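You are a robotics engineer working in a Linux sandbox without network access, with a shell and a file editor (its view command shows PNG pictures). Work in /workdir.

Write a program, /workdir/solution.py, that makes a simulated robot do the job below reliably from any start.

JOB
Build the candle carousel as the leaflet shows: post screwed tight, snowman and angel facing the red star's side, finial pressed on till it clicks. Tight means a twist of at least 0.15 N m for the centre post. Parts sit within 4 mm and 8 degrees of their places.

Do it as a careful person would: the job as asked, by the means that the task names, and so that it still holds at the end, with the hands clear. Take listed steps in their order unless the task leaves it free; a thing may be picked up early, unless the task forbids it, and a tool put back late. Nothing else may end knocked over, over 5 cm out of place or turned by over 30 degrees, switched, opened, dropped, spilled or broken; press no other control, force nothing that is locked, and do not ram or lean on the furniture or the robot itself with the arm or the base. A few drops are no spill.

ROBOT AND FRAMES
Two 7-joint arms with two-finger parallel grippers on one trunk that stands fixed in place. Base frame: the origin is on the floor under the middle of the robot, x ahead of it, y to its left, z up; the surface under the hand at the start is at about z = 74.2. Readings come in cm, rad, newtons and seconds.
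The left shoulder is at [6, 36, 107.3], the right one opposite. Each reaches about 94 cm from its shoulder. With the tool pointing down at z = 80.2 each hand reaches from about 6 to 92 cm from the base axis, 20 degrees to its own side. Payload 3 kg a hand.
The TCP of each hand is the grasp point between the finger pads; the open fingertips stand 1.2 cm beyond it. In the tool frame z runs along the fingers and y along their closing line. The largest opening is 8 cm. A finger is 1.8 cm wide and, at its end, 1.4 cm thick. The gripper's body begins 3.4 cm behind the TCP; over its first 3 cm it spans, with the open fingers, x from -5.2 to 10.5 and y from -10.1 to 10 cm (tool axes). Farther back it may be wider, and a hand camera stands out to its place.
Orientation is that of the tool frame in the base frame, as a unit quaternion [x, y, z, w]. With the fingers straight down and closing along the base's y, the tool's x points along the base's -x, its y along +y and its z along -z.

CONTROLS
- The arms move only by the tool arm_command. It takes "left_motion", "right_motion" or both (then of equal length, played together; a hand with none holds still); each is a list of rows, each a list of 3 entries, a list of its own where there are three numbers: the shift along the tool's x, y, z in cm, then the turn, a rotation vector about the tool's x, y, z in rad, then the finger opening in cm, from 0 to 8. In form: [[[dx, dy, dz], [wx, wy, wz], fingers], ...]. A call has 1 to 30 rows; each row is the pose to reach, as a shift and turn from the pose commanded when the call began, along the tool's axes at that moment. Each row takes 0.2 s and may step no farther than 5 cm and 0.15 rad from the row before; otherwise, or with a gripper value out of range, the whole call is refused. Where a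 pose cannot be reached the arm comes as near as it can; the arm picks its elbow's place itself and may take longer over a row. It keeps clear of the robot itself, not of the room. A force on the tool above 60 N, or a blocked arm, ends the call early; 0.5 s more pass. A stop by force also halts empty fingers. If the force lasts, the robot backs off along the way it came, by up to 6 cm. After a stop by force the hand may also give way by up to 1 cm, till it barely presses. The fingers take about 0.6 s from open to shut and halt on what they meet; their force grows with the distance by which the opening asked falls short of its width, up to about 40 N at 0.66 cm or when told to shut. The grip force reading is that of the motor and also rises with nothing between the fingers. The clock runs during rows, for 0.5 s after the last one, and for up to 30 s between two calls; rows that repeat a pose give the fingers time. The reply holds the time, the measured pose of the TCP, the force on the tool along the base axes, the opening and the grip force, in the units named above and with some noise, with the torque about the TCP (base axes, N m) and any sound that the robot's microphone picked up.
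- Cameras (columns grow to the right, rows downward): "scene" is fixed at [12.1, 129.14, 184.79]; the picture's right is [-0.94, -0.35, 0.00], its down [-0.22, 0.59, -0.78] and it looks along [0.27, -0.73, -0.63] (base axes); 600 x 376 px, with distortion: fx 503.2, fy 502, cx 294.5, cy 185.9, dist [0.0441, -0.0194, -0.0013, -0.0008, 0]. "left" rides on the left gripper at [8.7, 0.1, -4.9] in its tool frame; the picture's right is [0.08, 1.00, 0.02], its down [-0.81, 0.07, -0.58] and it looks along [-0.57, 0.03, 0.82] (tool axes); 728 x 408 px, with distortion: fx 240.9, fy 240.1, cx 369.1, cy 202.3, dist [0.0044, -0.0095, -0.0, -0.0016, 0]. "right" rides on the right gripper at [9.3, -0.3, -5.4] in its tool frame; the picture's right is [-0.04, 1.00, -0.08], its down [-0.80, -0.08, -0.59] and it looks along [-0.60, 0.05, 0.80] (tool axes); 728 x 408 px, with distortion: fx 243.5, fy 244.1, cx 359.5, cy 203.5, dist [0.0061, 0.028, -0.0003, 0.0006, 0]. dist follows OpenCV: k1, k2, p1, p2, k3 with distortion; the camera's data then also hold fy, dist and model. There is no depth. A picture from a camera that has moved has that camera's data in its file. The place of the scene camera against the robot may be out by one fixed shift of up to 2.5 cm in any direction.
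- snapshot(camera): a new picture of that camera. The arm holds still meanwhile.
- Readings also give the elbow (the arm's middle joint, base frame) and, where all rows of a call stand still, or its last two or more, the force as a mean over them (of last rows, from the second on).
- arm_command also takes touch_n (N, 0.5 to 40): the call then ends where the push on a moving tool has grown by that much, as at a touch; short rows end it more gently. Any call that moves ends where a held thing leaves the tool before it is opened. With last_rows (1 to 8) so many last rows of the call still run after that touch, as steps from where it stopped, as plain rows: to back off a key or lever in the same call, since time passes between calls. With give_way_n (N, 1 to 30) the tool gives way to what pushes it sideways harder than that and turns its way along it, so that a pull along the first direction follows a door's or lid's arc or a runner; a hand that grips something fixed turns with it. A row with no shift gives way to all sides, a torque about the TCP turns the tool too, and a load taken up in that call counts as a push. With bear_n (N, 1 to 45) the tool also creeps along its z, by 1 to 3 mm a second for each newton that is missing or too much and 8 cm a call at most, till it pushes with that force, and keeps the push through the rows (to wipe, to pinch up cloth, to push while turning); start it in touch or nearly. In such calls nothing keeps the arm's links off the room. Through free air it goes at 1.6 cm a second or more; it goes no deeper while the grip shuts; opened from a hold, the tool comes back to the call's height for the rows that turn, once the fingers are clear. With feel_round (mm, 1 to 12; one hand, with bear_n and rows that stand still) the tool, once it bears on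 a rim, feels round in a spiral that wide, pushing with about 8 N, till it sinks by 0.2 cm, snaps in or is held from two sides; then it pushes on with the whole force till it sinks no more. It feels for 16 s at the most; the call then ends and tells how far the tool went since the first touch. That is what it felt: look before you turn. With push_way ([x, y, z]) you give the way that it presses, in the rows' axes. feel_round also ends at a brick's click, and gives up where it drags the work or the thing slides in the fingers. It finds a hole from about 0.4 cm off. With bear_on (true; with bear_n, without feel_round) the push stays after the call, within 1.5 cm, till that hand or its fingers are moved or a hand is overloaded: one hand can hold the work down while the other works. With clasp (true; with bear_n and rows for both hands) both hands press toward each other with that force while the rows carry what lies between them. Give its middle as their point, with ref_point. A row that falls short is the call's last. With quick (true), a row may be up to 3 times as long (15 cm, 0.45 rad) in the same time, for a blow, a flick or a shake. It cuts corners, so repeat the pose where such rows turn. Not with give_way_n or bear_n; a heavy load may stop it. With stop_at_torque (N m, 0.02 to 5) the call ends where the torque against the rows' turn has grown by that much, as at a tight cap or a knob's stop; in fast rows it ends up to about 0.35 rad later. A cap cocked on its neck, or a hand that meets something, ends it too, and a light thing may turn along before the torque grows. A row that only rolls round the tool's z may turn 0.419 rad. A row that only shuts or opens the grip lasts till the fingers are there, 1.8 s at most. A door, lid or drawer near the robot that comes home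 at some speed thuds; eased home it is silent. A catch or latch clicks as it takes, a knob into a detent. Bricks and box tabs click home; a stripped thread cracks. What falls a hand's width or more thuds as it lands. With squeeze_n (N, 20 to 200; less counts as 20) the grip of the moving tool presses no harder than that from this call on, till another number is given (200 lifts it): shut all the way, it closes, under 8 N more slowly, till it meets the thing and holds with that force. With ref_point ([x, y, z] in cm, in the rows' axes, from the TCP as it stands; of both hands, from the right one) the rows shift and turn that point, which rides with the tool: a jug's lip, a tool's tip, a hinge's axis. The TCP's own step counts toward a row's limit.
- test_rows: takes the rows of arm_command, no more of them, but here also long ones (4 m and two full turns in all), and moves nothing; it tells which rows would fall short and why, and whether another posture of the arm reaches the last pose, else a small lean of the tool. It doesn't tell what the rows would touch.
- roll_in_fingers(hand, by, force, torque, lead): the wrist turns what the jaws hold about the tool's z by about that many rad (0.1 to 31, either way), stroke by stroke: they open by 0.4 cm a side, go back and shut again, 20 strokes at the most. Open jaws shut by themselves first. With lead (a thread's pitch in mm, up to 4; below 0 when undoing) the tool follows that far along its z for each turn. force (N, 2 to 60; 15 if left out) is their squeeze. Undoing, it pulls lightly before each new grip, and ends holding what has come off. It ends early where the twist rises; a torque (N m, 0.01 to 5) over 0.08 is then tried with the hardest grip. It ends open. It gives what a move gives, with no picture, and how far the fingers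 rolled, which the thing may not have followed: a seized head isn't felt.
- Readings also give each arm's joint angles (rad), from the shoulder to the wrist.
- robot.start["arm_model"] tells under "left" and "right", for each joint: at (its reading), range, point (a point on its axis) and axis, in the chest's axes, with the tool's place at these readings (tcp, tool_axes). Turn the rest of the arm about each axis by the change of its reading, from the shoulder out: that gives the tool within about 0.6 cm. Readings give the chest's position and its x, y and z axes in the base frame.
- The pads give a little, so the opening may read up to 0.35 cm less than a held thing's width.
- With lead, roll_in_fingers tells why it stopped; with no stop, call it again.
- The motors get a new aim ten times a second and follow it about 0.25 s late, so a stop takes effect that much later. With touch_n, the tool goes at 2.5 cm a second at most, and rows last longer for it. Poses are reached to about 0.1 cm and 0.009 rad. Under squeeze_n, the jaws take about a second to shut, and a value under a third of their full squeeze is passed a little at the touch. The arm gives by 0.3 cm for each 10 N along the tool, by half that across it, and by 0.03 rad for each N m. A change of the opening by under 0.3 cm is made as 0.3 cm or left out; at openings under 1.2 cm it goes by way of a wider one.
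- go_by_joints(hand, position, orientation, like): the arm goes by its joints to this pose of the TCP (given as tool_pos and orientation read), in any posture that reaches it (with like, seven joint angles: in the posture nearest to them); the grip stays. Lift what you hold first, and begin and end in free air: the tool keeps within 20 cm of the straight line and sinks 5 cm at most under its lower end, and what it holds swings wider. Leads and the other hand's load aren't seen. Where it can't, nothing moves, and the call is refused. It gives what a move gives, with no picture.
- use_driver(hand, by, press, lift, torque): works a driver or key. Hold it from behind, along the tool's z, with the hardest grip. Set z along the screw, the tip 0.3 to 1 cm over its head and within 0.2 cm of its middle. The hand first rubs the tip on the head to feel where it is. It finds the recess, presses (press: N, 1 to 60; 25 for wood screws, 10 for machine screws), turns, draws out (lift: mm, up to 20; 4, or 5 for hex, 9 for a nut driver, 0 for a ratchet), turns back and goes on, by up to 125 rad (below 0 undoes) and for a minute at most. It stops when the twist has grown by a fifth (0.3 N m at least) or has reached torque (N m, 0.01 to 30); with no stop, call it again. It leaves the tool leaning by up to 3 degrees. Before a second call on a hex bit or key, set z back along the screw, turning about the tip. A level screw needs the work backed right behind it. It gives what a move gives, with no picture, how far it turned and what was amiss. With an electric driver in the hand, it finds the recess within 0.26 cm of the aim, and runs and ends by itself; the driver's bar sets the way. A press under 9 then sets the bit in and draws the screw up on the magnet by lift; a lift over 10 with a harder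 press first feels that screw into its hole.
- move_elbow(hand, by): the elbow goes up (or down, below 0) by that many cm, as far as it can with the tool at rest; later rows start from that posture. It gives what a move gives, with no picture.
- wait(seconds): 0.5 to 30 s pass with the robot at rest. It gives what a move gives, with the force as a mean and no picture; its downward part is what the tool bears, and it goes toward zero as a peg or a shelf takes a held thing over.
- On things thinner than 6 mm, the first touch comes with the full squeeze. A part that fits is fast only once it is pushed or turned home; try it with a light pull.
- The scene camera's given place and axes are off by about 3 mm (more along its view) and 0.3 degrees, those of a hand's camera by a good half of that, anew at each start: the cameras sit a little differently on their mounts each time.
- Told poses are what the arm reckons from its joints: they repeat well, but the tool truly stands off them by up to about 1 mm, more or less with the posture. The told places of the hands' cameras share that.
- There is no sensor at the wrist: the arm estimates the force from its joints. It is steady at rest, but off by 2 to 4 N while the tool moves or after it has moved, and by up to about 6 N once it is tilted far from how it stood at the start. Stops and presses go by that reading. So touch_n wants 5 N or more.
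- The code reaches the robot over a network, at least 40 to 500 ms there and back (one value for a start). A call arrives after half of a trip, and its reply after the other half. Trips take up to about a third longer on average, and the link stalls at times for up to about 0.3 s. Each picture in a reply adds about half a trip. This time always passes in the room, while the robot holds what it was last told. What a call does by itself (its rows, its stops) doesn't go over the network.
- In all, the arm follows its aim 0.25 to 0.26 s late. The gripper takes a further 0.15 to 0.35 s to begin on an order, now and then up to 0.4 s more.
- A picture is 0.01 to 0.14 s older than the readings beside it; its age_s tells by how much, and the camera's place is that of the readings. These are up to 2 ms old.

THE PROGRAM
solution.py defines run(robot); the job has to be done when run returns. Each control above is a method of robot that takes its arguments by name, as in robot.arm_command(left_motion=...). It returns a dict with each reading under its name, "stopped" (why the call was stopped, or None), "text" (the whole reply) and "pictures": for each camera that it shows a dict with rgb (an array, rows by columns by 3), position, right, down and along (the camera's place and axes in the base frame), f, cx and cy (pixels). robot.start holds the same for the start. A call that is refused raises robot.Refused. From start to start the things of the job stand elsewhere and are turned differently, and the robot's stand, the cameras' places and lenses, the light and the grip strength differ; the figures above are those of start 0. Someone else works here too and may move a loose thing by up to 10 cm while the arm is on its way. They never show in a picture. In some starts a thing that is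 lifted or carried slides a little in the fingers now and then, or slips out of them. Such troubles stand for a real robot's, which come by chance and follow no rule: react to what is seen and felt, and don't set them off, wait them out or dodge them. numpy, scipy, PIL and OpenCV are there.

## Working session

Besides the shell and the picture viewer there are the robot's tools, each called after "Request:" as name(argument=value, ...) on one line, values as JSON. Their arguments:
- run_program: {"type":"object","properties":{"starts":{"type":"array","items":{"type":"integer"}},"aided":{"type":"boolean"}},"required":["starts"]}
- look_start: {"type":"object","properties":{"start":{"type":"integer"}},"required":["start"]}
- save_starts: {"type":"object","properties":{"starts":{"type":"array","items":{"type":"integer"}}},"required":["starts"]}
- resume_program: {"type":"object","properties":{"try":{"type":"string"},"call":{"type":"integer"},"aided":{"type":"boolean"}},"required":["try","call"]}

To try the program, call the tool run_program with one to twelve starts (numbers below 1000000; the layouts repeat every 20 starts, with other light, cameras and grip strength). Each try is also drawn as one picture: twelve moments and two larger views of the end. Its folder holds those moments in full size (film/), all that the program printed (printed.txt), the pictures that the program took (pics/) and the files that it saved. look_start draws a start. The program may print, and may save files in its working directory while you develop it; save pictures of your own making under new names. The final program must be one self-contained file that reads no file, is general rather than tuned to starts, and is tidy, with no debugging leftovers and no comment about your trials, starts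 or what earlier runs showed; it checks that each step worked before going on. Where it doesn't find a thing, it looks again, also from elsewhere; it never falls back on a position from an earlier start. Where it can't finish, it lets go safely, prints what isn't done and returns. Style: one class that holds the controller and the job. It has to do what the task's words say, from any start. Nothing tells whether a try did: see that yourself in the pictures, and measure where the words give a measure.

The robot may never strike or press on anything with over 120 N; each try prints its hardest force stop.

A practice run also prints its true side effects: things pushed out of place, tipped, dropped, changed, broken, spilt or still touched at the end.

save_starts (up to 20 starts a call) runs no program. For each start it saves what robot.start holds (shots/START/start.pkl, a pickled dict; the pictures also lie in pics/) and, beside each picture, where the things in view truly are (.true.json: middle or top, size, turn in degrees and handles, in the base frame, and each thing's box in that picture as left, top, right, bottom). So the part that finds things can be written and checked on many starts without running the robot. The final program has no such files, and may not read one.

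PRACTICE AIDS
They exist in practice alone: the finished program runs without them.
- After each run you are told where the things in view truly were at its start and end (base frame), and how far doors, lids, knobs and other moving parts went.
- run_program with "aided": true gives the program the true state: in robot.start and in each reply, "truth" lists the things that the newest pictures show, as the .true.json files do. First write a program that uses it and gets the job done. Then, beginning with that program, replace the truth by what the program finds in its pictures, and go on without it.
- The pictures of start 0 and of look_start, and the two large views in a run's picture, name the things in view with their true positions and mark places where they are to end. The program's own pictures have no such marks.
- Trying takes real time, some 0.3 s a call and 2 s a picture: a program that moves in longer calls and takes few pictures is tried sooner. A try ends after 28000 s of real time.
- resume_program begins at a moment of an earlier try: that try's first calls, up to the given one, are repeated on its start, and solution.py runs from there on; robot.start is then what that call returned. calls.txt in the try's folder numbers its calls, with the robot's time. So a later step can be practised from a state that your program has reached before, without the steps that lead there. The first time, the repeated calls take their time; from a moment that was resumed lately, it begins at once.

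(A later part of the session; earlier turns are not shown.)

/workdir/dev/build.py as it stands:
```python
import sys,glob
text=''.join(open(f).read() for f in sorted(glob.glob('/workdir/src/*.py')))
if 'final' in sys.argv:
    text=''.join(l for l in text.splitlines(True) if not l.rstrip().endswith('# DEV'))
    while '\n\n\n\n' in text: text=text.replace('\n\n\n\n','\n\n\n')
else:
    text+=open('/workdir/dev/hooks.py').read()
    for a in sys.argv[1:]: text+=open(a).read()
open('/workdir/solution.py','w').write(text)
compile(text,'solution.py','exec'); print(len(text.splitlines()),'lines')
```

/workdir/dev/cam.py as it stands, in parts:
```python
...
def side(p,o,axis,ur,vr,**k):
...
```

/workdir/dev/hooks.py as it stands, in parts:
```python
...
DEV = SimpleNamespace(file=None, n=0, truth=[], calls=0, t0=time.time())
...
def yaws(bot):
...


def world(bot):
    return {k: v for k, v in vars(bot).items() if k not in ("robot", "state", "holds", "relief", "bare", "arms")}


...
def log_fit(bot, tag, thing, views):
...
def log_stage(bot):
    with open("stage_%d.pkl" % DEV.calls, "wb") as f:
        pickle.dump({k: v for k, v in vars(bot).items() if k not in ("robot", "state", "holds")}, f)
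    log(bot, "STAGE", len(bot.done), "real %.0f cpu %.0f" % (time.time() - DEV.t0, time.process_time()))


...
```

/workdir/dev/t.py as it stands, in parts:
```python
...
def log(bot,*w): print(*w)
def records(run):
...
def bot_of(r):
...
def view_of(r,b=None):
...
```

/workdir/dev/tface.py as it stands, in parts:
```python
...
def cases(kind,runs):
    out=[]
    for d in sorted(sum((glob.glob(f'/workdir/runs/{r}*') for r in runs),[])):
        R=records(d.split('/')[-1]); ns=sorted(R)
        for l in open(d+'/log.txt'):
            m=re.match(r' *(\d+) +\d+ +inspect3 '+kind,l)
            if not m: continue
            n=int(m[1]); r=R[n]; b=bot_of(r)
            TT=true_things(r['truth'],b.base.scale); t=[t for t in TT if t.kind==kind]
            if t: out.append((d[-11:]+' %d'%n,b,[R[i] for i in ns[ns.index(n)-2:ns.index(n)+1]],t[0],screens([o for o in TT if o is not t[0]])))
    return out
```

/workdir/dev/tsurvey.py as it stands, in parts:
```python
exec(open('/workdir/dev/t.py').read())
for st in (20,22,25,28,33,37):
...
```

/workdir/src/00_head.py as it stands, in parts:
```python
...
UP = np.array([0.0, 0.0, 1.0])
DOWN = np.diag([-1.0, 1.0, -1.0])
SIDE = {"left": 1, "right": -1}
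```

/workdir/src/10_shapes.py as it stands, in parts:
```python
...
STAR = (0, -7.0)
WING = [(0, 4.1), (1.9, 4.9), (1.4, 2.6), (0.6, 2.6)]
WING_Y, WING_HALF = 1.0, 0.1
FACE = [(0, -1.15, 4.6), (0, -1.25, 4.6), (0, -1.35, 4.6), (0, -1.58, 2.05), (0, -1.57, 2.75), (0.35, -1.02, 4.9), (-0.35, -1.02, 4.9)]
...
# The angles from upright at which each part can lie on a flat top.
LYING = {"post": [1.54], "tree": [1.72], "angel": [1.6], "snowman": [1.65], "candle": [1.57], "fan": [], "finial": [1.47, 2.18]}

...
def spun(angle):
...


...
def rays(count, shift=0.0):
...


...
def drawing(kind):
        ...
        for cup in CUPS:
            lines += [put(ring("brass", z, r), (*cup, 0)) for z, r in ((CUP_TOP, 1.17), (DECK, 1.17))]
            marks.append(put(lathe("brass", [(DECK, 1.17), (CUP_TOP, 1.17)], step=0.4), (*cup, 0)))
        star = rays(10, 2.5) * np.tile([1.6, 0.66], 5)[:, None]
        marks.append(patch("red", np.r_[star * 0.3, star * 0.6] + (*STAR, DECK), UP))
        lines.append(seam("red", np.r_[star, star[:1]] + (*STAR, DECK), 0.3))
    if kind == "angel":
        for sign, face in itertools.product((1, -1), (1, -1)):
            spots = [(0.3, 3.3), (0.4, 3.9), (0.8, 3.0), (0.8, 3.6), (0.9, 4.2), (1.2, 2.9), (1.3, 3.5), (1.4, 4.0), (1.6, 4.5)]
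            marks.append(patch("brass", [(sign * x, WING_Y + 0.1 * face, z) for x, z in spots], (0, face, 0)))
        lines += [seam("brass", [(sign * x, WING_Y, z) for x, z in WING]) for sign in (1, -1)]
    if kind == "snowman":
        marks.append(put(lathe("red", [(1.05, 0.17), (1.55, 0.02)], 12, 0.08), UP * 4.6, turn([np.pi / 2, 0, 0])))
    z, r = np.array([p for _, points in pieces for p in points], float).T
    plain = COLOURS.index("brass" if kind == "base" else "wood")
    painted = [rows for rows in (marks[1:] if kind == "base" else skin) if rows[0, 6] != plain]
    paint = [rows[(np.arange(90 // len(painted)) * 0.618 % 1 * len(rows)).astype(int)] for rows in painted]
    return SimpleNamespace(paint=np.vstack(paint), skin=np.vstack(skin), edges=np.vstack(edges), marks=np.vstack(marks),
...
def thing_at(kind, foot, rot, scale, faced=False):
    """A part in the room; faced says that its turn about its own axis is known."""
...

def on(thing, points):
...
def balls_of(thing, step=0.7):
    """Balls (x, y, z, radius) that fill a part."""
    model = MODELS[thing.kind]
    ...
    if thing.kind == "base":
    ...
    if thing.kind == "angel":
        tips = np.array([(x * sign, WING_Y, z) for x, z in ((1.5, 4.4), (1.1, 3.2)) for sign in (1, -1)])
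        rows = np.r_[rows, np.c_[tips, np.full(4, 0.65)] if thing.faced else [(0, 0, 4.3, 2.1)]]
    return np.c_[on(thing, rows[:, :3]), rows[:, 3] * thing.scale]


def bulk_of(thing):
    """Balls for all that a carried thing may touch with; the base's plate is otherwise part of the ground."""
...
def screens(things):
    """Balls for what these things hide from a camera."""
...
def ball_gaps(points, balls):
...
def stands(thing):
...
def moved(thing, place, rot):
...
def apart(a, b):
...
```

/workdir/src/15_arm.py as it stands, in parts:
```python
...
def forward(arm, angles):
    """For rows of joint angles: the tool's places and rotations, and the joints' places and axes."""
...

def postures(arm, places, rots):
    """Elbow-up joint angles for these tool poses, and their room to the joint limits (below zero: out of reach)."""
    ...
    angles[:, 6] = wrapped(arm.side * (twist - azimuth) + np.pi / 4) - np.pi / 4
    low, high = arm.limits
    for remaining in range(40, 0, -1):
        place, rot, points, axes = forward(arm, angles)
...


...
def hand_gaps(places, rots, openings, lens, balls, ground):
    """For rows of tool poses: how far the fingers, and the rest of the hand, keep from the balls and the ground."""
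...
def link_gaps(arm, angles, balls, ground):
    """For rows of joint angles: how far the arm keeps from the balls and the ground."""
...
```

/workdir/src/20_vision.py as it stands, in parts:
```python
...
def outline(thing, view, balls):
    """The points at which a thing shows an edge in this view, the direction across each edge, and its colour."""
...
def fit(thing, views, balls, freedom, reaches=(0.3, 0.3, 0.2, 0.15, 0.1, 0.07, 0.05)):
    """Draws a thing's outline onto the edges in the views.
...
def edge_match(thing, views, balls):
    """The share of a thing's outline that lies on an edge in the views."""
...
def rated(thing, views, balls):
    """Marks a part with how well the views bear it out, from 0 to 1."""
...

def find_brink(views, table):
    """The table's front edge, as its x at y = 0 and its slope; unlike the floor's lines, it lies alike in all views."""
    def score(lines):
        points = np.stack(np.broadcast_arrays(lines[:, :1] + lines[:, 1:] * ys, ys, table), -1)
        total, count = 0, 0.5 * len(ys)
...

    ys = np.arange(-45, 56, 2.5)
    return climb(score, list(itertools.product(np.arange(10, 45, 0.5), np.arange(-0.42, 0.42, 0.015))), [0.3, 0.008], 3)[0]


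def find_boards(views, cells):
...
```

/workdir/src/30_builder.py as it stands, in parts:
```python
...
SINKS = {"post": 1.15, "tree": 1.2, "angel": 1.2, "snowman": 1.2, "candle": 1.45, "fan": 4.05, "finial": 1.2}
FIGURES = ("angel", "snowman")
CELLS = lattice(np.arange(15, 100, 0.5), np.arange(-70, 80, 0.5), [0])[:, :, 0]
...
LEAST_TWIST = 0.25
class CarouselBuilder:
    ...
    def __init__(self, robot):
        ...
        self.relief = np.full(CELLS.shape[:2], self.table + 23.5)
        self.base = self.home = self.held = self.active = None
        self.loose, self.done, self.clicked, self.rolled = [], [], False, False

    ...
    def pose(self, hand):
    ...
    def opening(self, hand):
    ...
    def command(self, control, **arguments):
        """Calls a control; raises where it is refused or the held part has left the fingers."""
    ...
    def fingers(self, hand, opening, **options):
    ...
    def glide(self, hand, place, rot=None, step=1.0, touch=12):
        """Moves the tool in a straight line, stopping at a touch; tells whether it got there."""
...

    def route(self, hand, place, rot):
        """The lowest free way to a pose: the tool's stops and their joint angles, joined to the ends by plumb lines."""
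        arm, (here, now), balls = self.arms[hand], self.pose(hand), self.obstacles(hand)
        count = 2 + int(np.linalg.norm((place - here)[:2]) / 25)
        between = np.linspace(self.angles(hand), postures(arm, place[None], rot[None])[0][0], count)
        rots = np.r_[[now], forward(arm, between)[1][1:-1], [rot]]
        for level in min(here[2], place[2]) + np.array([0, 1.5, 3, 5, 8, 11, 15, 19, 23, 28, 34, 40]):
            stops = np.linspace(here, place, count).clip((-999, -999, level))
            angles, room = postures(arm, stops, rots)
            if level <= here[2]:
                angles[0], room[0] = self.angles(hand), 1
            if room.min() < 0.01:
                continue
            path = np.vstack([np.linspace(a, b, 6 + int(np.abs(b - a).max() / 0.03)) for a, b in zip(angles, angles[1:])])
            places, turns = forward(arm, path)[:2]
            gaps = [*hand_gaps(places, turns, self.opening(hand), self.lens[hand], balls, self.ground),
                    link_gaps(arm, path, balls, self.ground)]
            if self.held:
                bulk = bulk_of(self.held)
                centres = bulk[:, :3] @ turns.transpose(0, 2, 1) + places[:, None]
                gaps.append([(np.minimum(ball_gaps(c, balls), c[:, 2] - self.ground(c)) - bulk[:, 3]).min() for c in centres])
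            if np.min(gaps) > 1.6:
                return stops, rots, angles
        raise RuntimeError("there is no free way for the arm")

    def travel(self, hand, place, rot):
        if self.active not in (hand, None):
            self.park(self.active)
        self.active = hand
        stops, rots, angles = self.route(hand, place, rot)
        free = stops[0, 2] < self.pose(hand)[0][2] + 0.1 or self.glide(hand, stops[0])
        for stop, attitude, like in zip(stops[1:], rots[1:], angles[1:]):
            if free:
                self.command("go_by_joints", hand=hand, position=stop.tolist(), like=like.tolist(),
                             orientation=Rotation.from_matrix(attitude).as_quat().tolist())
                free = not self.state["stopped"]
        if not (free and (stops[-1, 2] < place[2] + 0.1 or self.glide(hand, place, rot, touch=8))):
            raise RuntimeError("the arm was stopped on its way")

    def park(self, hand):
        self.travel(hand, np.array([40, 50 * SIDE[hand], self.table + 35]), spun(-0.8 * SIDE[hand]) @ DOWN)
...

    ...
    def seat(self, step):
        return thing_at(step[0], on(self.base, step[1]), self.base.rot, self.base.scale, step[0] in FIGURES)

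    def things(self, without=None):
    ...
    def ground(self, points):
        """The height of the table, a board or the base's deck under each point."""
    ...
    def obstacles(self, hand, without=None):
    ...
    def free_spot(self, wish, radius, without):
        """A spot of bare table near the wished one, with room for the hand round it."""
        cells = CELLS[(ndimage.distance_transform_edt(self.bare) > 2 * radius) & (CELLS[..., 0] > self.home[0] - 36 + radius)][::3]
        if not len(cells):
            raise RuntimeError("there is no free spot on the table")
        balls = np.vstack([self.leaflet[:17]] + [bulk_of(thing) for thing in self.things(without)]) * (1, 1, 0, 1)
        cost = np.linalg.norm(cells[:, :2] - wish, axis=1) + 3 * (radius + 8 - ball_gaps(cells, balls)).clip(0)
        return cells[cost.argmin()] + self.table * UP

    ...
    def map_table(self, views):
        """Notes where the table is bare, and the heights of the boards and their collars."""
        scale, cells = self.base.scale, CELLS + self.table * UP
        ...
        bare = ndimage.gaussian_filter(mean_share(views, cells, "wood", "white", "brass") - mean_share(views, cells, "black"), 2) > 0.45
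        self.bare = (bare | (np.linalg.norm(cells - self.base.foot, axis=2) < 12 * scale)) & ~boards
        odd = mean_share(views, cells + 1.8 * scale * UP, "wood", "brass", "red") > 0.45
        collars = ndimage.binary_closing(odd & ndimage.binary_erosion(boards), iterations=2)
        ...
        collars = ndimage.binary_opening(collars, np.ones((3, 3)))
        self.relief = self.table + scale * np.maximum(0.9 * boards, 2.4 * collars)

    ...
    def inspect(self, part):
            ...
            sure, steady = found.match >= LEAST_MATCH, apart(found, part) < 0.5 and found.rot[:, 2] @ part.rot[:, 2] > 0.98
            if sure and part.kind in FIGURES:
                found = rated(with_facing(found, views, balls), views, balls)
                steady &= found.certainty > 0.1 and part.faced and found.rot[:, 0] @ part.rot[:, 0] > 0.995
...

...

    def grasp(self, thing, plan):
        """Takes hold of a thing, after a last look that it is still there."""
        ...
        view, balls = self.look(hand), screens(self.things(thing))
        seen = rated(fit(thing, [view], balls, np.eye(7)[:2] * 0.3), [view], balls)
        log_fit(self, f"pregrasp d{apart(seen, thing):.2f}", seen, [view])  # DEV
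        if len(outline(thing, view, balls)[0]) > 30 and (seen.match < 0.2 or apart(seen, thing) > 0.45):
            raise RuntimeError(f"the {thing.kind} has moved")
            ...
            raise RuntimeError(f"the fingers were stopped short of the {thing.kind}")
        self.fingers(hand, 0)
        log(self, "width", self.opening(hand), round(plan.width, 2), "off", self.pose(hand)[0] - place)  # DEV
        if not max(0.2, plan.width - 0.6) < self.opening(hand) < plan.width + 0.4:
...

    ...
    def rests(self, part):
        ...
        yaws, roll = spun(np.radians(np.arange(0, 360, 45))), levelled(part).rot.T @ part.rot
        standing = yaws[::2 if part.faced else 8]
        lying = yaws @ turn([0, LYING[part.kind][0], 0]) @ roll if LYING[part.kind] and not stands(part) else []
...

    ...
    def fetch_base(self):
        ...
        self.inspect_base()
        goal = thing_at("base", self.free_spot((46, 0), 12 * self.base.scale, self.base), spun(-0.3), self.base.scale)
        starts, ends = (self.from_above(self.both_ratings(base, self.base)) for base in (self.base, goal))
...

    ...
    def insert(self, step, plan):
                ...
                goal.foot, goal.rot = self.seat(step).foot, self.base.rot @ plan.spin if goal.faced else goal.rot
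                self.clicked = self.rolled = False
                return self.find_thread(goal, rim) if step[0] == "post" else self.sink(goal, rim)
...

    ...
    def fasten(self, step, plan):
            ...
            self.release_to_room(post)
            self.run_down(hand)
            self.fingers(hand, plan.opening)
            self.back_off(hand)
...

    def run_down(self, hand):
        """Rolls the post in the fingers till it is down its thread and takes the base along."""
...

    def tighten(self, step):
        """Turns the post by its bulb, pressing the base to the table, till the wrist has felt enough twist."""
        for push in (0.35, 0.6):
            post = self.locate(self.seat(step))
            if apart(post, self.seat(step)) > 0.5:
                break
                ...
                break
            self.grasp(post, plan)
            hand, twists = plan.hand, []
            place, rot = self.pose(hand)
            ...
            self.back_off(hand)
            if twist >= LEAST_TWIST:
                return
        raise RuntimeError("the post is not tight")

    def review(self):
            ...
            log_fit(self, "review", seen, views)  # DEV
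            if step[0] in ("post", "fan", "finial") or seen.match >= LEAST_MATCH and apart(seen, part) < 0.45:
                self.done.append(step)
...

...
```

```bash
cd /workdir && python - <<'E'
p='src/10_shapes.py'; s=open(p).read()
s=s.replace("WING = [(0, 4.1), (1.9, 4.9), (1.4, 2.6), (0.6, 2.6)]","WING = [(0, 4.3), (1.85, 5.1), (1.28, 3.0), (0.6, 3.0)]").replace("WING_HALF = 1.0, 0.1","WING_HALF = 1.06, 0.11")
s=s.replace("spots = [(0.3, 3.3), (0.4, 3.9), (0.8, 3.0), (0.8, 3.6), (0.9, 4.2), (1.2, 2.9), (1.3, 3.5), (1.4, 4.0), (1.6, 4.5)]",
"spots = [(0.3, 3.6), (0.4, 4.1), (0.8, 3.3), (0.8, 3.8), (0.9, 4.4), (1.1, 3.2), (1.25, 3.7), (1.4, 4.2), (1.6, 4.8)]").replace("WING_Y + 0.1 * face","WING_Y + WING_HALF * face")
s=s.replace("((1.5, 4.4), (1.1, 3.2))","((1.45, 4.6), (1.0, 3.5))").replace("[(0, 0, 4.3, 2.1)]","[(0, 0, 4.5, 2.15)]")
s=s.replace('"angel": [1.6], "snowman": [1.65]','"angel": [1.62], "snowman": [1.71]')
open(p,'w').write(s)

p='src/15_arm.py'; s=open(p).read()
s=s.replace("def postures(arm, places, rots):","def postures(arm, places, rots, near=None):")
s=s.replace("    low, high = arm.limits\n","    angles, (low, high) = angles if near is None else near, arm.limits\n")
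open(p,'w').write(s)

p='src/20_vision.py'; s=open(p).read()
s=s.replace("def find_brink(views, table):","def find_brink(views, base):").replace("lines[:, 1:] * ys, ys, table), -1)","lines[:, 1:] * ys, ys, base.foot[2]), -1)")
s=s.replace("list(itertools.product(np.arange(10, 45, 0.5), np.arange(-0.42, 0.42, 0.015))), [0.3, 0.008], 3)[0]","starts, [0.3, 0.008], 3)[0]")
s=s.replace("    ys = np.arange(-45, 56, 2.5)\n","""    ys = np.arange(-45, 56, 2.5)
    starts = [(base.foot[0] - slope * base.foot[1] - depth, slope)
              for depth in np.arange(22, 50, 0.5) for slope in np.arange(-0.3, 0.3, 0.015)]
""")
open(p,'w').write(s)

p='src/30_builder.py'; s=open(p).read()
old=s[s.index("    def route("):s.index("    def park(")]
new='''    def route(self, hand, place, rot):
        """The lowest free way to a pose: the tool's stops and their joint angles, joined to the ends by plumb lines."""
        arm, (here, now), balls = self.arms[hand], self.pose(hand), self.obstacles(hand)
        first, last = self.angles(hand), postures(arm, place[None], rot[None])[0][0]
        count = 2 + int(max(np.linalg.norm((place - here)[:2]) / 25, np.abs(last - first)[:6].max() / 1.1))
        between = np.linspace(first, last, count)
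        rots, ways = np.r_[[now], forward(arm, between)[1][1:-1], [rot]], []
        for level in min(here[2], place[2]) + np.array([0, 1.5, 3, 5, 8, 11, 15, 19, 23, 28, 34, 40]):
            stops = np.linspace(here, place, count).clip((-999, -999, level))
            angles, room = postures(arm, stops, rots, between)
            if level <= here[2]:
                angles[0], room[0] = first, 1
            if room[1:].min() < 0.01 or room[0] < -0.1:
                continue
            path = np.vstack([np.linspace(a, b, 6 + int(np.abs(b - a).max() / 0.03)) for a, b in zip(angles, angles[1:])])
            places, turns = forward(arm, path)[:2]
            gaps = [*hand_gaps(places, turns, self.opening(hand), self.lens[hand], balls, self.ground),
                    link_gaps(arm, path, balls, self.ground)]
            if self.held:
                bulk = bulk_of(self.held)
                centres = bulk[:, :3] @ turns.transpose(0, 2, 1) + places[:, None]
                gaps.append([(np.minimum(ball_gaps(c, balls), c[:, 2] - self.ground(c)) - bulk[:, 3]).min() for c in centres])
            ways.append((np.min(gaps), stops, rots, angles))
            if ways[-1][0] > 1.6:
                break
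        gap, *way = max(ways, key=lambda option: option[0], default=[0])
        if gap < 0.8:
            log(self, "no way", [round(w[0], 1) for w in ways], here, place, first, last)  # DEV
            raise RuntimeError("there is no free way for the arm")
        return way

    def follow_route(self, hand, place, rot):
        stops, rots, angles = self.route(hand, place, rot)
        free = stops[0, 2] < self.pose(hand)[0][2] + 0.1 or self.glide(hand, stops[0])
        for stop, attitude, like in zip(stops[1:], rots[1:], angles[1:]):
            if free:
                self.command("go_by_joints", hand=hand, position=stop.tolist(), like=like.tolist(),
                             orientation=Rotation.from_matrix(attitude).as_quat().tolist())
                free = not self.state["stopped"]
        return free and (stops[-1, 2] < place[2] + 0.1 or self.glide(hand, place, rot, touch=8))

    def travel(self, hand, place, rot):
        """Goes to a pose; where there is no direct way, by way of a pose high on the hand's own side."""
        if self.active not in (hand, None):
            self.park(self.active)
        self.active, held = hand, self.held
        try:
            arrived = self.follow_route(hand, place, rot)
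        except RuntimeError as trouble:
            log(self, "DETOUR", trouble)  # DEV
            if self.held is not held:
                raise trouble
            high = np.array([52, 30 * SIDE[hand], self.table + 34])
            arrived = self.follow_route(hand, high, spun(-0.8 * SIDE[hand]) @ DOWN) and self.follow_route(hand, place, rot)
        if not arrived:
            raise RuntimeError("the arm was stopped on its way")

'''
s=s.replace(old,new)
s=s.replace('''        cells = CELLS[(ndimage.distance_transform_edt(self.bare) > 2 * radius) & (CELLS[..., 0] > self.home[0] - 36 + radius)][::3]
''','''        cells = CELLS[ndimage.distance_transform_edt(self.bare) > 2 * radius][::3]
''')
s=s.replace('''        cost = np.linalg.norm(cells[:, :2] - wish, axis=1) + 3 * (radius + 8 - ball_gaps(cells, balls)).clip(0)
''','''        cost = np.linalg.norm(cells[:, :2] - wish, axis=1) + 0.3 * (radius + 9 - ball_gaps(cells, balls)).clip(0) ** 2
''')
s=s.replace('''        self.bare = (bare | (np.linalg.norm(cells - self.base.foot, axis=2) < 12 * scale)) & ~boards
''','''        front, slope = find_brink(views, self.base)
        top = (CELLS[..., 0] > front + slope * CELLS[..., 1] + 2.5) & ~boards
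        self.bare = (bare | (np.linalg.norm(cells - self.base.foot, axis=2) < 12 * scale)) & top
        clutter = ndimage.binary_opening(top & ~self.bare & (np.abs(CELLS[..., 1] - self.home[1]) > 45), np.ones((12, 12)))
''').replace("np.maximum(0.9 * boards, 2.4 * collars)","np.max([0.9 * boards, 2.4 * collars, 7 * clutter], 0)")
s=s.replace("and the heights of the boards and their collars.","and the heights of the boards, their collars and any clutter.")
s=s.replace('''        if len(outline(thing, view, balls)[0]) > 30 and (seen.match < 0.2 or apart(seen, thing) > 0.45):''',
'''        if len(outline(thing, view, balls)[0]) > 30 and (edge_match(seen, [view], balls) < 0.22 or apart(seen, thing) > 0.45):''')
s=s.replace('''        seen = rated(fit(thing, [view], balls, np.eye(7)[:2] * 0.3), [view], balls)
        log_fit(self, f"pregrasp d{apart(seen, thing):.2f}", seen, [view])''','''        seen = fit(thing, [view], balls, np.eye(7)[:2] * 0.3)
        log_fit(self, f"pregrasp d{apart(seen, thing):.2f}e{edge_match(seen, [view], balls):.2f}", rated(seen, [view], balls), [view])''')
old=s[s.index("    def run_down("):s.index("    def tighten(")]
s=s.replace(old,'').replace("            self.run_down(hand)\n",'''            for _ in range(2):
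                self.command("roll_in_fingers", hand=hand, by=14.5, force=20, lead=1.2)
''').replace("self.clicked, self.rolled = [], [], False, False","self.clicked, self.rise = [], [], False, 0.0").replace("self.clicked = self.rolled = False","self.clicked = False")
s=s.replace('''        return thing_at(step[0], on(self.base, step[1]), self.base.rot, self.base.scale, step[0] in FIGURES)''',
'''        kind, foot = step[0], on(self.base, step[1])
        return thing_at(kind, foot + self.rise * (kind in ON_POST) * UP, self.base.rot, self.base.scale, kind in FIGURES)''')
s=s.replace('FIGURES = ("angel", "snowman")','FIGURES, ON_POST = ("angel", "snowman"), ("post", "fan", "finial")').replace('if step[0] in ("post", "fan", "finial") or','if step[0] in ON_POST or')
s=s.replace('''            if twist >= LEAST_TWIST:
''','''            if twist >= LEAST_TWIST:
                self.rise += post.foot[2] - self.seat(step).foot[2]
''')
s=s.replace("for push in (0.35, 0.6):","for push, squeeze in ((0.35, 26), (0.55, 34)):").replace('''            self.grasp(post, plan)
''','''            self.grasp(post, plan, squeeze)
''').replace("def grasp(self, thing, plan):","def grasp(self, thing, plan, squeeze=200):").replace("        self.fingers(hand, 0)\n","        self.fingers(hand, 0, squeeze_n=squeeze)\n")
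s=s.replace("if apart(post, self.seat(step)) > 0.5:","if apart(post, self.seat(step)) > 0.6:")
s=s.replace("spun(-0.3), self.base.scale","spun(-1.0), self.base.scale")
s=s.replace('''            if sure and part.kind in FIGURES:
''','''            if sure and (part.kind == "angel" or part.kind == "snowman" and stands(found)):
''')
s=s.replace("standing = yaws[::2 if part.faced else 8]","standing = yaws[::1 if part.faced else 8]")
open(p,'w').write(s)
E
cat > /tmp/b.py <<'E'
exec(open('/workdir/dev/t.py').read())
import re
S={}
for d in sorted(glob.glob('/workdir/runs/018*')):
    R=records(d.split('/')[-1]); lean=0; seen=set()
    for l in open(d+'/log.txt'):
        m=re.search(r'grasp \w+ \w+ way \d+ lean (\S+)',l)
        if m: lean=m[1]
        m=re.match(r' *(\d+) +\d+ +pregrasp \S+ (\w+)',l)
        if not m or (m[2],lean) in seen: continue
        seen.add((m[2],lean))
        r=R[int(m[1])]; b=bot_of(r); v=view_of(r,b); b.rise=0
        t=min((t for t in b.things() if t.kind==m[2]),key=lambda t:np.linalg.norm(t.foot-r['pose'][0])); balls=screens(b.things(t))
        def e(t):
            f=fit(t,[v],balls,np.eye(7)[:2]*.3); return edge_match(f,[v],balls)*(apart(f,t)<.45), rated(f,[v],balls).paint
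        o=[e(moved(t,s,np.eye(3))) for s in np.r_[rays(6)*1.2,rays(6)*2.5,rays(6)*6]]
        S.setdefault(m[2],[]).append('L%s %.2f,%.2f/%.2f,%.2f'%(lean,*e(t),*max(o)))
for k in S: print(k,*S[k],sep='  ')
E
python /tmp/b.py
```

```text
base  L0 0.57,0.89/0.20,0.47  L0 0.49,0.82/0.15,0.57  L0 0.52,0.78/0.09,0.02  L0 0.53,0.86/0.19,0.43  L0 0.50,0.78/0.09,0.03  L0 0.53,0.74/0.10,0.31
post  L0 0.65,0.61/0.19,0.03  L60 0.63,0.61/0.26,-0.01  L0 0.59,0.78/0.31,0.04  L0 0.63,0.69/0.33,0.22  L60 0.59,0.56/0.13,0.00  L0 0.60,0.72/0.28,0.24  L60 0.57,0.57/0.20,0.02  L0 0.62,0.64/0.28,0.02  L60 0.61,0.69/0.24,-0.14  L0 0.61,0.59/0.22,-0.05  L60 0.58,0.61/0.24,-0.09
tree  L35 0.65,0.81/0.15,-0.15  L35 0.62,0.87/0.10,0.12  L35 0.65,0.80/0.17,-0.05  L25 0.62,0.82/0.11,0.00  L-70 0.52,0.67/0.17,0.21  L50 0.63,0.86/0.13,0.34
angel  L-35 0.62,-0.01/0.14,-0.03  L35 0.59,0.87/0.26,0.31  L35 0.59,0.66/0.27,0.33  L-35 0.55,-0.07/0.11,-0.00  L42 0.70,0.78/0.19,-0.12  L35 0.60,0.70/0.32,0.65
snowman  L-25 0.58,-0.01/0.26,-0.08  L70 0.60,0.52/0.23,-0.07  L80 0.55,0.34/0.13,-0.09  L42 0.56,0.59/0.09,0.08  L-70 0.47,0.49/0.09,-0.00  L-25 0.66,-0.12/0.29,-0.14
```

```bash
cd /workdir && python - <<'E'
p='src/30_builder.py'; s=open(p).read()
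s=s.replace('''        if len(outline(thing, view, balls)[0]) > 30 and (edge_match(seen, [view], balls) < 0.22 or apart(seen, thing) > 0.45):
''','''        gone = len(outline(thing, view, balls)[0]) > 30 and (edge_match(seen, [view], balls) < 0.35 or apart(seen, thing) > 0.45)
        if gone and not (self.doubted and apart(self.doubted, thing) < 0.3):
            self.doubted = moved(thing, 0, np.eye(3))
''').replace("self.base = self.home = self.held = self.active = None","self.base = self.home = self.held = self.active = self.doubted = None")
open(p,'w').write(s)
p='dev/hooks.py'; s=open(p).read()
s=s.replace('''if k not in ("robot", "state", "holds")}, f)''','''if k not in ("robot", "state", "holds")} | {"state": slim(bot)}, f)''')
s=s.replace('''def world(bot):
    return {k: v for k, v in vars(bot).items() if k not in ("robot", "state", "holds", "relief", "bare", "arms")}''','''def slim(bot):
    return {k: v for k, v in bot.state.items() if k.startswith(("left_", "right_")) or k == "t"}


def world(bot):
    return {k: v for k, v in vars(bot).items() if k not in ("robot", "state", "holds", "relief", "bare", "arms")} | {"state": slim(bot)}''')
open(p,'w').write(s)
E
python dev/build.py; df -h /workdir | tail -1; du -sh runs
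```

```text
1735 lines
/dev/vda        252G  2.3G   79G   3% /
665M	runs
```

Request:
run_program(starts=[15,20,22,25,28,37,21,23,24,26], aided=true)

```text
start 15: the program ran to its end; ended at 1393 s after 532 calls; force stops 0; side effects: none; picture: runs/019_start15/film.png
truly, at the start (base frame, cm): carousel base middle [70.6, 15.1, 75.8], turned -95.0 degrees; fan wheel middle [69.3, 42.0, 76.2], turned 132.0 degrees; wooden tree middle [75.3, -1.3, 78.3], turned -33.0 degrees; wooden snowman middle [60.1, -7.1, 78.1], turned 92.0 degrees; wooden angel middle [69.6, -3.8, 77.9], turned 145.0 degrees; thin candle middle [64.6, -14.0, 78.3], turned 16.0 degrees; thin candle middle [69.9, -9.3, 78.3], turned 96.0 degrees; thin candle middle [74.9, -12.1, 78.3], turned 149.0 degrees; thin candle middle [80.7, -7.7, 78.3], turned 94.0 degrees; centre post middle [57.4, 31.5, 84.5], turned 57.0 degrees; brass finial middle [55.2, 37.5, 75.8], turned -110.0 degrees; candle board middle [71.3, -7.5, 74.9], turned -69.0 degrees; fan board middle [67.1, 37.8, 75.3], turned -87.0 degrees
truly, at the end (base frame, cm): carousel base middle [45.1, 7.0, 75.8], turned -83.0 degrees; fan wheel middle [45.2, 7.0, 93.6], turned 48.0 degrees; wooden snowman middle [43.4, 11.6, 79.7], turned -82.0 degrees; wooden angel middle [44.5, 2.0, 79.5], turned -81.0 degrees; thin candle middle [51.8, 1.7, 79.9], turned 53.0 degrees; thin candle middle [50.4, 13.6, 79.9], turned 12.0 degrees; thin candle middle [38.5, 12.2, 79.9], turned 169.0 degrees; thin candle middle [39.8, 0.3, 79.9], turned 108.0 degrees; centre post middle [45.1, 7.0, 86.5], turned 177.0 degrees; brass finial middle [45.1, 7.0, 96.9], turned 83.0 degrees
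Trouble: the base slipped out of the fingers.
The carousel is built.

start 20: the program ran to its end; ended at 868 s after 253 calls; force stops 0; side effects: none; picture: runs/019_start20/film.png
truly, at the start (base frame, cm): carousel base middle [65.9, 4.7, 76.1], turned -100.0 degrees; fan wheel middle [69.9, 33.9, 76.5], turned -68.0 degrees; wooden tree middle [68.4, -14.1, 78.5], turned -25.0 degrees; wooden snowman middle [61.7, -16.5, 78.3], turned 113.0 degrees; wooden angel middle [61.3, -31.3, 75.4], turned -11.0 degrees; thin candle middle [51.9, -19.8, 78.5], turned 57.0 degrees; thin candle middle [59.2, -19.9, 78.5], turned 46.0 degrees; thin candle middle [66.0, -19.3, 78.5], turned -147.0 degrees; thin candle middle [69.6, -18.9, 78.5], turned 108.0 degrees; centre post middle [56.2, 29.8, 84.3], turned 106.0 degrees; brass finial middle [56.0, 38.8, 76.1], turned 26.0 degrees; fan board middle [66.0, 34.3, 75.6], turned -95.0 degrees; candle board middle [62.3, -16.8, 75.3], turned -96.0 degrees
truly, at the end (base frame, cm): carousel base middle [46.1, 0.4, 76.1], turned -100.0 degrees; fan wheel middle [69.9, 33.9, 76.5], turned -68.0 degrees; wooden tree middle [51.0, -0.5, 79.9], turned -80.0 degrees; wooden snowman middle [61.7, -16.5, 78.3], turned 113.0 degrees; wooden angel middle [61.3, -31.3, 75.4], turned -11.0 degrees; thin candle middle [51.9, -19.8, 78.5], turned 57.0 degrees; thin candle middle [59.2, -19.9, 78.5], turned 46.0 degrees; thin candle middle [66.0, -19.3, 78.5], turned -147.0 degrees; thin candle middle [69.6, -18.9, 78.5], turned 108.0 degrees; centre post middle [46.1, 0.4, 86.1], turned 33.0 degrees; brass finial middle [56.3, 38.3, 76.1], turned -53.0 degrees
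Trouble: there is no way to take the angel.
Trouble: there is no way to take the angel.
Trouble: there is no way to take the angel.
Trouble: there is no way to take the angel.
Trouble: there is no way to take the angel.
Trouble: there is no way to take the angel.
Giving up: it failed too often.
Not done: angel, snowman, candle, candle, candle, candle, fan, finial.

start 22: the program ran to its end; ended at 1239 s after 508 calls; force stops 0; side effects: none; picture: runs/019_start22/film.png
truly, at the start (base frame, cm): carousel base middle [65.3, 3.5, 75.1], turned -103.0 degrees; fan wheel middle [66.6, 31.5, 75.5], turned 18.0 degrees; wooden tree middle [73.6, -15.7, 77.4], turned -134.0 degrees; wooden snowman middle [60.4, -17.9, 77.2], turned 51.0 degrees; wooden angel middle [67.8, -7.3, 75.5], turned 2.0 degrees; thin candle middle [57.1, -20.4, 77.4], turned 28.0 degrees; thin candle middle [62.7, -23.4, 77.4], turned -38.0 degrees; thin candle middle [69.8, -19.9, 77.4], turned 80.0 degrees; thin candle middle [75.4, -19.3, 77.4], turned -110.0 degrees; centre post middle [51.4, 23.3, 83.1], turned -7.0 degrees; brass finial middle [46.2, 30.3, 74.3], turned 129.0 degrees; fan board middle [62.7, 29.5, 74.7], turned -90.0 degrees; candle board middle [66.3, -18.2, 74.3], turned -89.0 degrees
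truly, at the end (base frame, cm): carousel base middle [45.0, -0.4, 75.1], turned -53.0 degrees; fan wheel middle [45.0, -0.4, 91.4], turned -38.0 degrees; wooden tree middle [48.9, 2.5, 78.8], turned 97.0 degrees; wooden snowman middle [41.5, 2.5, 78.7], turned -53.0 degrees; wooden angel middle [46.8, -4.6, 78.5], turned -50.0 degrees; thin candle middle [52.6, -1.6, 78.8], turned 33.0 degrees; thin candle middle [46.1, 7.2, 78.8], turned -88.0 degrees; thin candle middle [37.3, 0.7, 78.9], turned 22.0 degrees; thin candle middle [43.9, -8.0, 78.9], turned -135.0 degrees; centre post middle [45.0, -0.4, 84.9], turned 97.0 degrees; brass finial middle [45.0, -0.4, 94.4], turned -8.0 degrees
The carousel is built.

start 25: the program ran to its end; ended at 1898 s after 696 calls; force stops 0; side effects: none; picture: runs/019_start25/film.png
truly, at the start (base frame, cm): carousel base middle [70.7, -2.0, 75.3], turned -93.0 degrees; fan wheel middle [74.0, 25.4, 75.7], turned -16.0 degrees; wooden tree middle [53.1, -15.0, 77.8], turned 47.0 degrees; wooden snowman middle [80.3, -15.6, 75.9], turned 88.0 degrees; wooden angel middle [65.6, -17.0, 77.4], turned -7.0 degrees; thin candle middle [54.5, -22.8, 77.8], turned -54.0 degrees; thin candle middle [61.1, -25.4, 77.8], turned 18.0 degrees; thin candle middle [64.6, -27.5, 77.8], turned 21.0 degrees; thin candle middle [73.7, -24.0, 77.8], turned 98.0 degrees; centre post middle [59.0, 23.3, 84.0], turned -149.0 degrees; brass finial middle [58.3, 28.9, 75.3], turned 81.0 degrees; fan board middle [70.1, 26.3, 74.8], turned -104.0 degrees; candle board middle [64.0, -21.9, 74.4], turned -91.0 degrees; carousel leaflet middle [94.9, 0.6, 86.0], turned -102.0 degrees
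truly, at the end (base frame, cm): carousel base middle [43.1, 4.1, 75.3], turned -70.0 degrees; fan wheel middle [43.1, 4.2, 93.0], turned -135.0 degrees; wooden tree middle [48.0, 5.9, 79.4], turned -24.0 degrees; wooden snowman middle [40.2, 8.2, 79.2], turned -69.0 degrees; wooden angel middle [43.5, -0.8, 79.0], turned -74.0 degrees; thin candle middle [46.7, 11.7, 79.4], turned -129.0 degrees; thin candle middle [35.5, 7.7, 79.4], turned -50.0 degrees; thin candle middle [39.5, -3.4, 79.4], turned 27.0 degrees; centre post middle [43.1, 4.1, 85.9], turned -48.0 degrees; brass finial middle [43.1, 4.1, 96.2], turned -47.0 degrees
Trouble: the base is not where it was.
Trouble: the fingers didn't close on the fan as planned.
Trouble: the fingers didn't close on the fan as planned.
Trouble: the fingers didn't close on the fan as planned.
Trouble: the fan has moved.
The carousel is built.

start 28: the program ran to its end; ended at 1322 s after 544 calls; force stops 0; side effects: none; picture: runs/019_start28/film.png
truly, at the start (base frame, cm): carousel base middle [58.7, 18.9, 76.0], turned 177.0 degrees; fan wheel middle [65.8, 44.6, 76.4], turned -159.0 degrees; wooden tree middle [55.1, 2.8, 77.6], turned -79.0 degrees; wooden snowman middle [67.2, -0.6, 78.3], turned -144.0 degrees; wooden angel middle [64.6, -9.0, 78.1], turned -161.0 degrees; thin candle middle [63.3, -6.3, 78.5], turned -110.0 degrees; thin candle middle [67.1, -6.3, 78.5], turned -56.0 degrees; thin candle middle [72.5, -4.8, 78.5], turned -135.0 degrees; thin candle middle [76.3, -4.9, 78.5], turned -147.0 degrees; centre post middle [52.5, 38.0, 84.5], turned 14.0 degrees; brass finial middle [54.0, 54.8, 75.1], turned 38.0 degrees; candle board middle [68.8, -2.2, 75.1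], turned -74.0 degrees; fan board middle [61.8, 44.3, 75.5], turned -85.0 degrees
truly, at the end (base frame, cm): carousel base middle [41.1, -11.9, 76.0], turned -73.0 degrees; fan wheel middle [41.2, -11.9, 93.3], turned 122.0 degrees; wooden tree middle [46.1, -10.4, 80.0], turned -151.0 degrees; wooden snowman middle [38.6, -7.7, 79.8], turned -71.0 degrees; wooden angel middle [41.4, -16.8, 79.6], turned -71.0 degrees; thin candle middle [48.4, -15.8, 80.0], turned 42.0 degrees; thin candle middle [45.0, -4.7, 80.4], turned 82.0 degrees; thin candle middle [33.9, -8.1, 80.0], turned 47.0 degrees; thin candle middle [37.3, -19.1, 80.0], turned 141.0 degrees; centre post middle [41.1, -11.9, 86.4], turned 93.0 degrees; brass finial middle [41.1, -11.9, 96.5], turned 151.0 degrees; fan board middle [61.7, 44.3, 75.5], turned -85.0 degrees
Trouble: the camera can't get to the angel.
The carousel is built.

start 37: the program ran to its end; ended at 1557 s after 577 calls; force stops 0; side effects: none; picture: runs/019_start37/film.png
truly, at the start (base frame, cm): carousel base middle [66.1, 7.4, 76.3], turned -90.0 degrees; fan wheel middle [64.2, 32.7, 76.6], turned 40.0 degrees; wooden tree middle [64.5, -27.3, 75.8], turned 156.0 degrees; wooden snowman middle [74.3, -11.2, 78.5], turned 20.0 degrees; wooden angel middle [52.0, -10.0, 77.4], turned -61.0 degrees; thin candle middle [56.0, -19.3, 78.7], turned -110.0 degrees; thin candle middle [62.9, -18.0, 78.7], turned 78.0 degrees; thin candle middle [67.1, -20.2, 78.7], turned 42.0 degrees; thin candle middle [72.7, -20.1, 78.7], turned -134.0 degrees; centre post middle [54.7, 26.0, 84.4], turned -46.0 degrees; brass finial middle [48.4, 29.6, 75.5], turned -151.0 degrees; fan board middle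 [61.8, 34.1, 75.8], turned -70.0 degrees; carousel leaflet middle [89.1, 6.6, 88.5], turned -87.0 degrees; candle board middle [65.7, -14.7, 75.5], turned -92.0 degrees
truly, at the end (base frame, cm): carousel base middle [40.6, 7.8, 76.3], turned -59.0 degrees; fan wheel middle [40.6, 7.9, 92.8], turned -20.0 degrees; wooden tree middle [44.8, 10.3, 80.1], turned 67.0 degrees; wooden snowman middle [37.3, 11.1, 79.9], turned -59.0 degrees; wooden angel middle [42.0, 3.4, 79.7], turned -61.0 degrees; thin candle middle [48.2, 5.9, 80.1], turned -139.0 degrees; thin candle middle [42.5, 15.4, 80.1], turned 21.0 degrees; thin candle middle [33.0, 9.8, 80.1], turned -18.0 degrees; thin candle middle [38.7, 0.2, 80.1], turned 170.0 degrees; centre post middle [40.6, 7.8, 86.2], turned -136.0 degrees; brass finial middle [40.6, 7.8, 95.9], turned -56.0 degrees; fan board middle [61.8, 34.1, 75.8], turned -70.0 degrees
The carousel is built.

start 21: the program ran to its end; ended at 1613 s after 658 calls; force stops 1, the hardest at 75 N; side effects: none; picture: runs/019_start21/film.png
truly, at the start (base frame, cm): carousel base middle [68.9, 20.3, 75.5], turned -84.0 degrees; fan wheel middle [74.5, 43.3, 75.8], turned 22.0 degrees; wooden tree middle [66.4, -4.9, 77.8], turned -66.0 degrees; wooden snowman middle [69.7, 1.7, 77.6], turned 93.0 degrees; wooden angel middle [71.7, -2.9, 77.4], turned 63.0 degrees; thin candle middle [63.8, -10.0, 77.8], turned -27.0 degrees; thin candle middle [70.3, -7.2, 77.8], turned -32.0 degrees; thin candle middle [77.1, -7.4, 77.8], turned -92.0 degrees; thin candle middle [82.1, -3.1, 77.8], turned 76.0 degrees; centre post middle [60.8, 39.0, 83.6], turned 135.0 degrees; brass finial middle [54.5, 47.4, 74.6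], turned -116.0 degrees; candle board middle [72.4, -3.4, 74.6], turned -80.0 degrees; fan board middle [70.6, 43.6, 75.0], turned -94.0 degrees
truly, at the end (base frame, cm): carousel base middle [48.3, 1.7, 75.5], turned -99.0 degrees; fan wheel middle [48.3, 1.7, 92.1], turned 134.0 degrees; wooden tree middle [53.2, 0.8, 79.3], turned 53.0 degrees; wooden snowman middle [73.4, 19.1, 75.0], turned -56.0 degrees; wooden angel middle [46.4, -2.6, 78.9], turned -97.0 degrees; thin candle middle [53.0, -4.7, 79.3], turned -126.0 degrees; thin candle middle [54.9, 6.3, 79.3], turned -130.0 degrees; thin candle middle [43.8, 8.1, 79.3], turned -157.0 degrees; thin candle middle [42.0, -2.9, 79.3], turned 82.0 degrees; centre post middle [48.3, 1.7, 85.5], turned -18.0 degrees; brass finial middle [48.3, 1.7, 95.2], turned 78.0 degrees
Trouble: the post is not tight.
Trouble: the finial slipped out of the fingers.
Trouble: there is no way to take the finial.
Trouble: there is no way to take the finial.
Trouble: there is no way to take the finial.
Trouble: the finial slipped out of the fingers.
Trouble: the finial has moved.
Giving up: it failed too often.
Not done: finial.

start 23: the program ran to its end; ended at 1446 s after 524 calls; force stops 0; side effects: none; picture: runs/019_start23/film.png
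truly, at the start (base frame, cm): carousel base middle [66.8, 13.6, 75.1], turned 172.0 degrees; fan wheel middle [72.9, 35.6, 75.4], turned 145.0 degrees; wooden tree middle [61.8, -6.7, 77.4], turned 95.0 degrees; wooden snowman middle [82.4, -18.7, 76.3], turned -81.0 degrees; wooden angel middle [66.0, -10.0, 77.0], turned 27.0 degrees; thin candle middle [63.1, -12.8, 77.4], turned 142.0 degrees; thin candle middle [68.2, -14.0, 77.4], turned 37.0 degrees; thin candle middle [71.2, -14.0, 77.4], turned -71.0 degrees; thin candle middle [77.5, -10.1, 77.4], turned -27.0 degrees; centre post middle [57.3, 33.3, 83.0], turned -32.0 degrees; brass finial middle [53.1, 40.6, 74.2], turned 54.0 degrees; fan board middle [69.2, 36.2, 74.6], turned -99.0 degrees; candle board middle [70.2, -10.3, 74.2], turned -79.0 degrees
truly, at the end (base frame, cm): carousel base middle [43.0, 1.1, 75.1], turned -75.0 degrees; fan wheel middle [43.1, 1.1, 91.2], turned 72.0 degrees; wooden tree middle [47.7, 2.3, 78.8], turned 20.0 degrees; wooden snowman middle [40.8, 5.1, 78.6], turned -76.0 degrees; wooden angel middle [43.1, -3.4, 78.4], turned -78.0 degrees; thin candle middle [49.6, -2.7, 78.8], turned -137.0 degrees; thin candle middle [36.5, 5.0, 78.8], turned -4.0 degrees; thin candle middle [39.2, -5.4, 78.8], turned -144.0 degrees; thin candle middle [46.9, 7.7, 79.0], turned -106.0 degrees; centre post middle [43.0, 1.1, 84.8], turned 40.0 degrees; brass finial middle [43.0, 1.1, 94.2], turned 104.0 degrees
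Trouble: the base has moved.
Trouble: the candle has moved.
The carousel is built.

start 24: the program ran to its end; ended at 1713 s after 615 calls; force stops 0; side effects: none; picture: runs/019_start24/film.png
truly, at the start (base frame, cm): carousel base middle [71.8, 13.0, 75.0], turned 8.0 degrees; fan wheel middle [74.9, 36.0, 75.3], turned 92.0 degrees; wooden tree middle [64.2, -5.5, 77.4], turned 154.0 degrees; wooden snowman middle [83.2, -0.5, 77.2], turned 106.0 degrees; wooden angel middle [74.5, -2.1, 77.0], turned 135.0 degrees; thin candle middle [64.1, -10.3, 77.4], turned -125.0 degrees; thin candle middle [69.3, -6.8, 77.4], turned 118.0 degrees; thin candle middle [74.6, -7.2, 77.4], turned 3.0 degrees; thin candle middle [82.4, -10.4, 77.4], turned 60.0 degrees; centre post middle [63.2, 27.7, 83.2], turned 36.0 degrees; brass finial middle [63.9, 49.8, 74.1], turned -150.0 degrees; fan board middle [71.0, 35.8, 74.5], turned -86.0 degrees; candle board middle [73.9, -5.1, 74.1], turned -86.0 degrees
truly, at the end (base frame, cm): carousel base middle [45.5, 1.8, 75.0], turned -130.0 degrees; fan wheel middle [45.5, 1.7, 91.9], turned -29.0 degrees; wooden tree middle [49.4, -1.5, 78.8], turned 23.0 degrees; wooden snowman middle [47.6, 6.0, 78.6], turned -133.0 degrees; wooden angel middle [41.7, -0.9, 78.4], turned -127.0 degrees; thin candle middle [46.2, -6.2, 79.2], turned 123.0 degrees; thin candle middle [53.6, 2.4, 79.2], turned -8.0 degrees; thin candle middle [44.9, 9.7, 79.2], turned -71.0 degrees; thin candle middle [37.5, 1.1, 79.2], turned -43.0 degrees; centre post middle [45.5, 1.8, 85.1], turned 124.0 degrees; brass finial middle [45.5, 1.8, 95.0], turned -80.0 degrees
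Trouble: the base is not where it was.
The carousel is built.

start 26: the program ran to its end; ended at 1753 s after 664 calls; force stops 0; side effects: none; picture: runs/019_start26/film.png
truly, at the start (base frame, cm): carousel base middle [63.4, 17.9, 76.5], turned -67.0 degrees; fan wheel middle [64.1, 42.3, 76.8], turned -177.0 degrees; wooden tree middle [56.4, -3.4, 78.8], turned 164.0 degrees; wooden snowman middle [75.5, -3.9, 78.6], turned 27.0 degrees; wooden angel middle [59.3, -1.9, 78.5], turned -20.0 degrees; thin candle middle [57.8, -9.8, 78.8], turned 51.0 degrees; thin candle middle [65.7, -5.1, 78.8], turned -59.0 degrees; thin candle middle [70.9, -8.8, 78.8], turned 156.0 degrees; thin candle middle [73.7, -8.6, 78.8], turned 30.0 degrees; centre post middle [56.2, 30.4, 84.5], turned -33.0 degrees; brass finial middle [52.8, 48.1, 75.6], turned 156.0 degrees; fan board middle [61.4, 39.4, 76.0], turned -73.0 degrees; candle board middle [66.8, -3.9, 75.7], turned -86.0 degrees; carousel leaflet middle [91.1, 21.1, 87.2], turned -87.0 degrees
truly, at the end (base frame, cm): carousel base middle [38.1, 4.8, 76.5], turned -69.0 degrees; fan wheel middle [38.0, 4.8, 92.9], turned 132.0 degrees; wooden tree middle [42.7, 6.5, 80.3], turned -86.0 degrees; wooden snowman middle [35.5, 8.6, 80.1], turned -63.0 degrees; wooden angel middle [38.7, 0.3, 79.9], turned -66.0 degrees; thin candle middle [45.2, 1.6, 80.3], turned -18.0 degrees; thin candle middle [41.2, 11.9, 80.3], turned -131.0 degrees; thin candle middle [31.0, 8.0, 80.3], turned -176.0 degrees; thin candle middle [35.0, -2.3, 80.3], turned 24.0 degrees; centre post middle [38.1, 4.8, 86.3], turned 47.0 degrees; brass finial middle [38.1, 4.8, 95.9], turned 70.0 degrees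; fan board middle [61.6, 39.6, 76.0], turned -72.0 degrees
Trouble: there is no free way for the arm.
Trouble: the fingers didn't close on the snowman as planned.
Trouble: the fingers didn't close on the snowman as planned.
Trouble: the fingers were stopped short of the finial.
Trouble: the fingers were stopped short of the finial.
Trouble: the fingers were stopped short of the finial.
Trouble: the fingers were stopped short of the finial.
The carousel is built.
```

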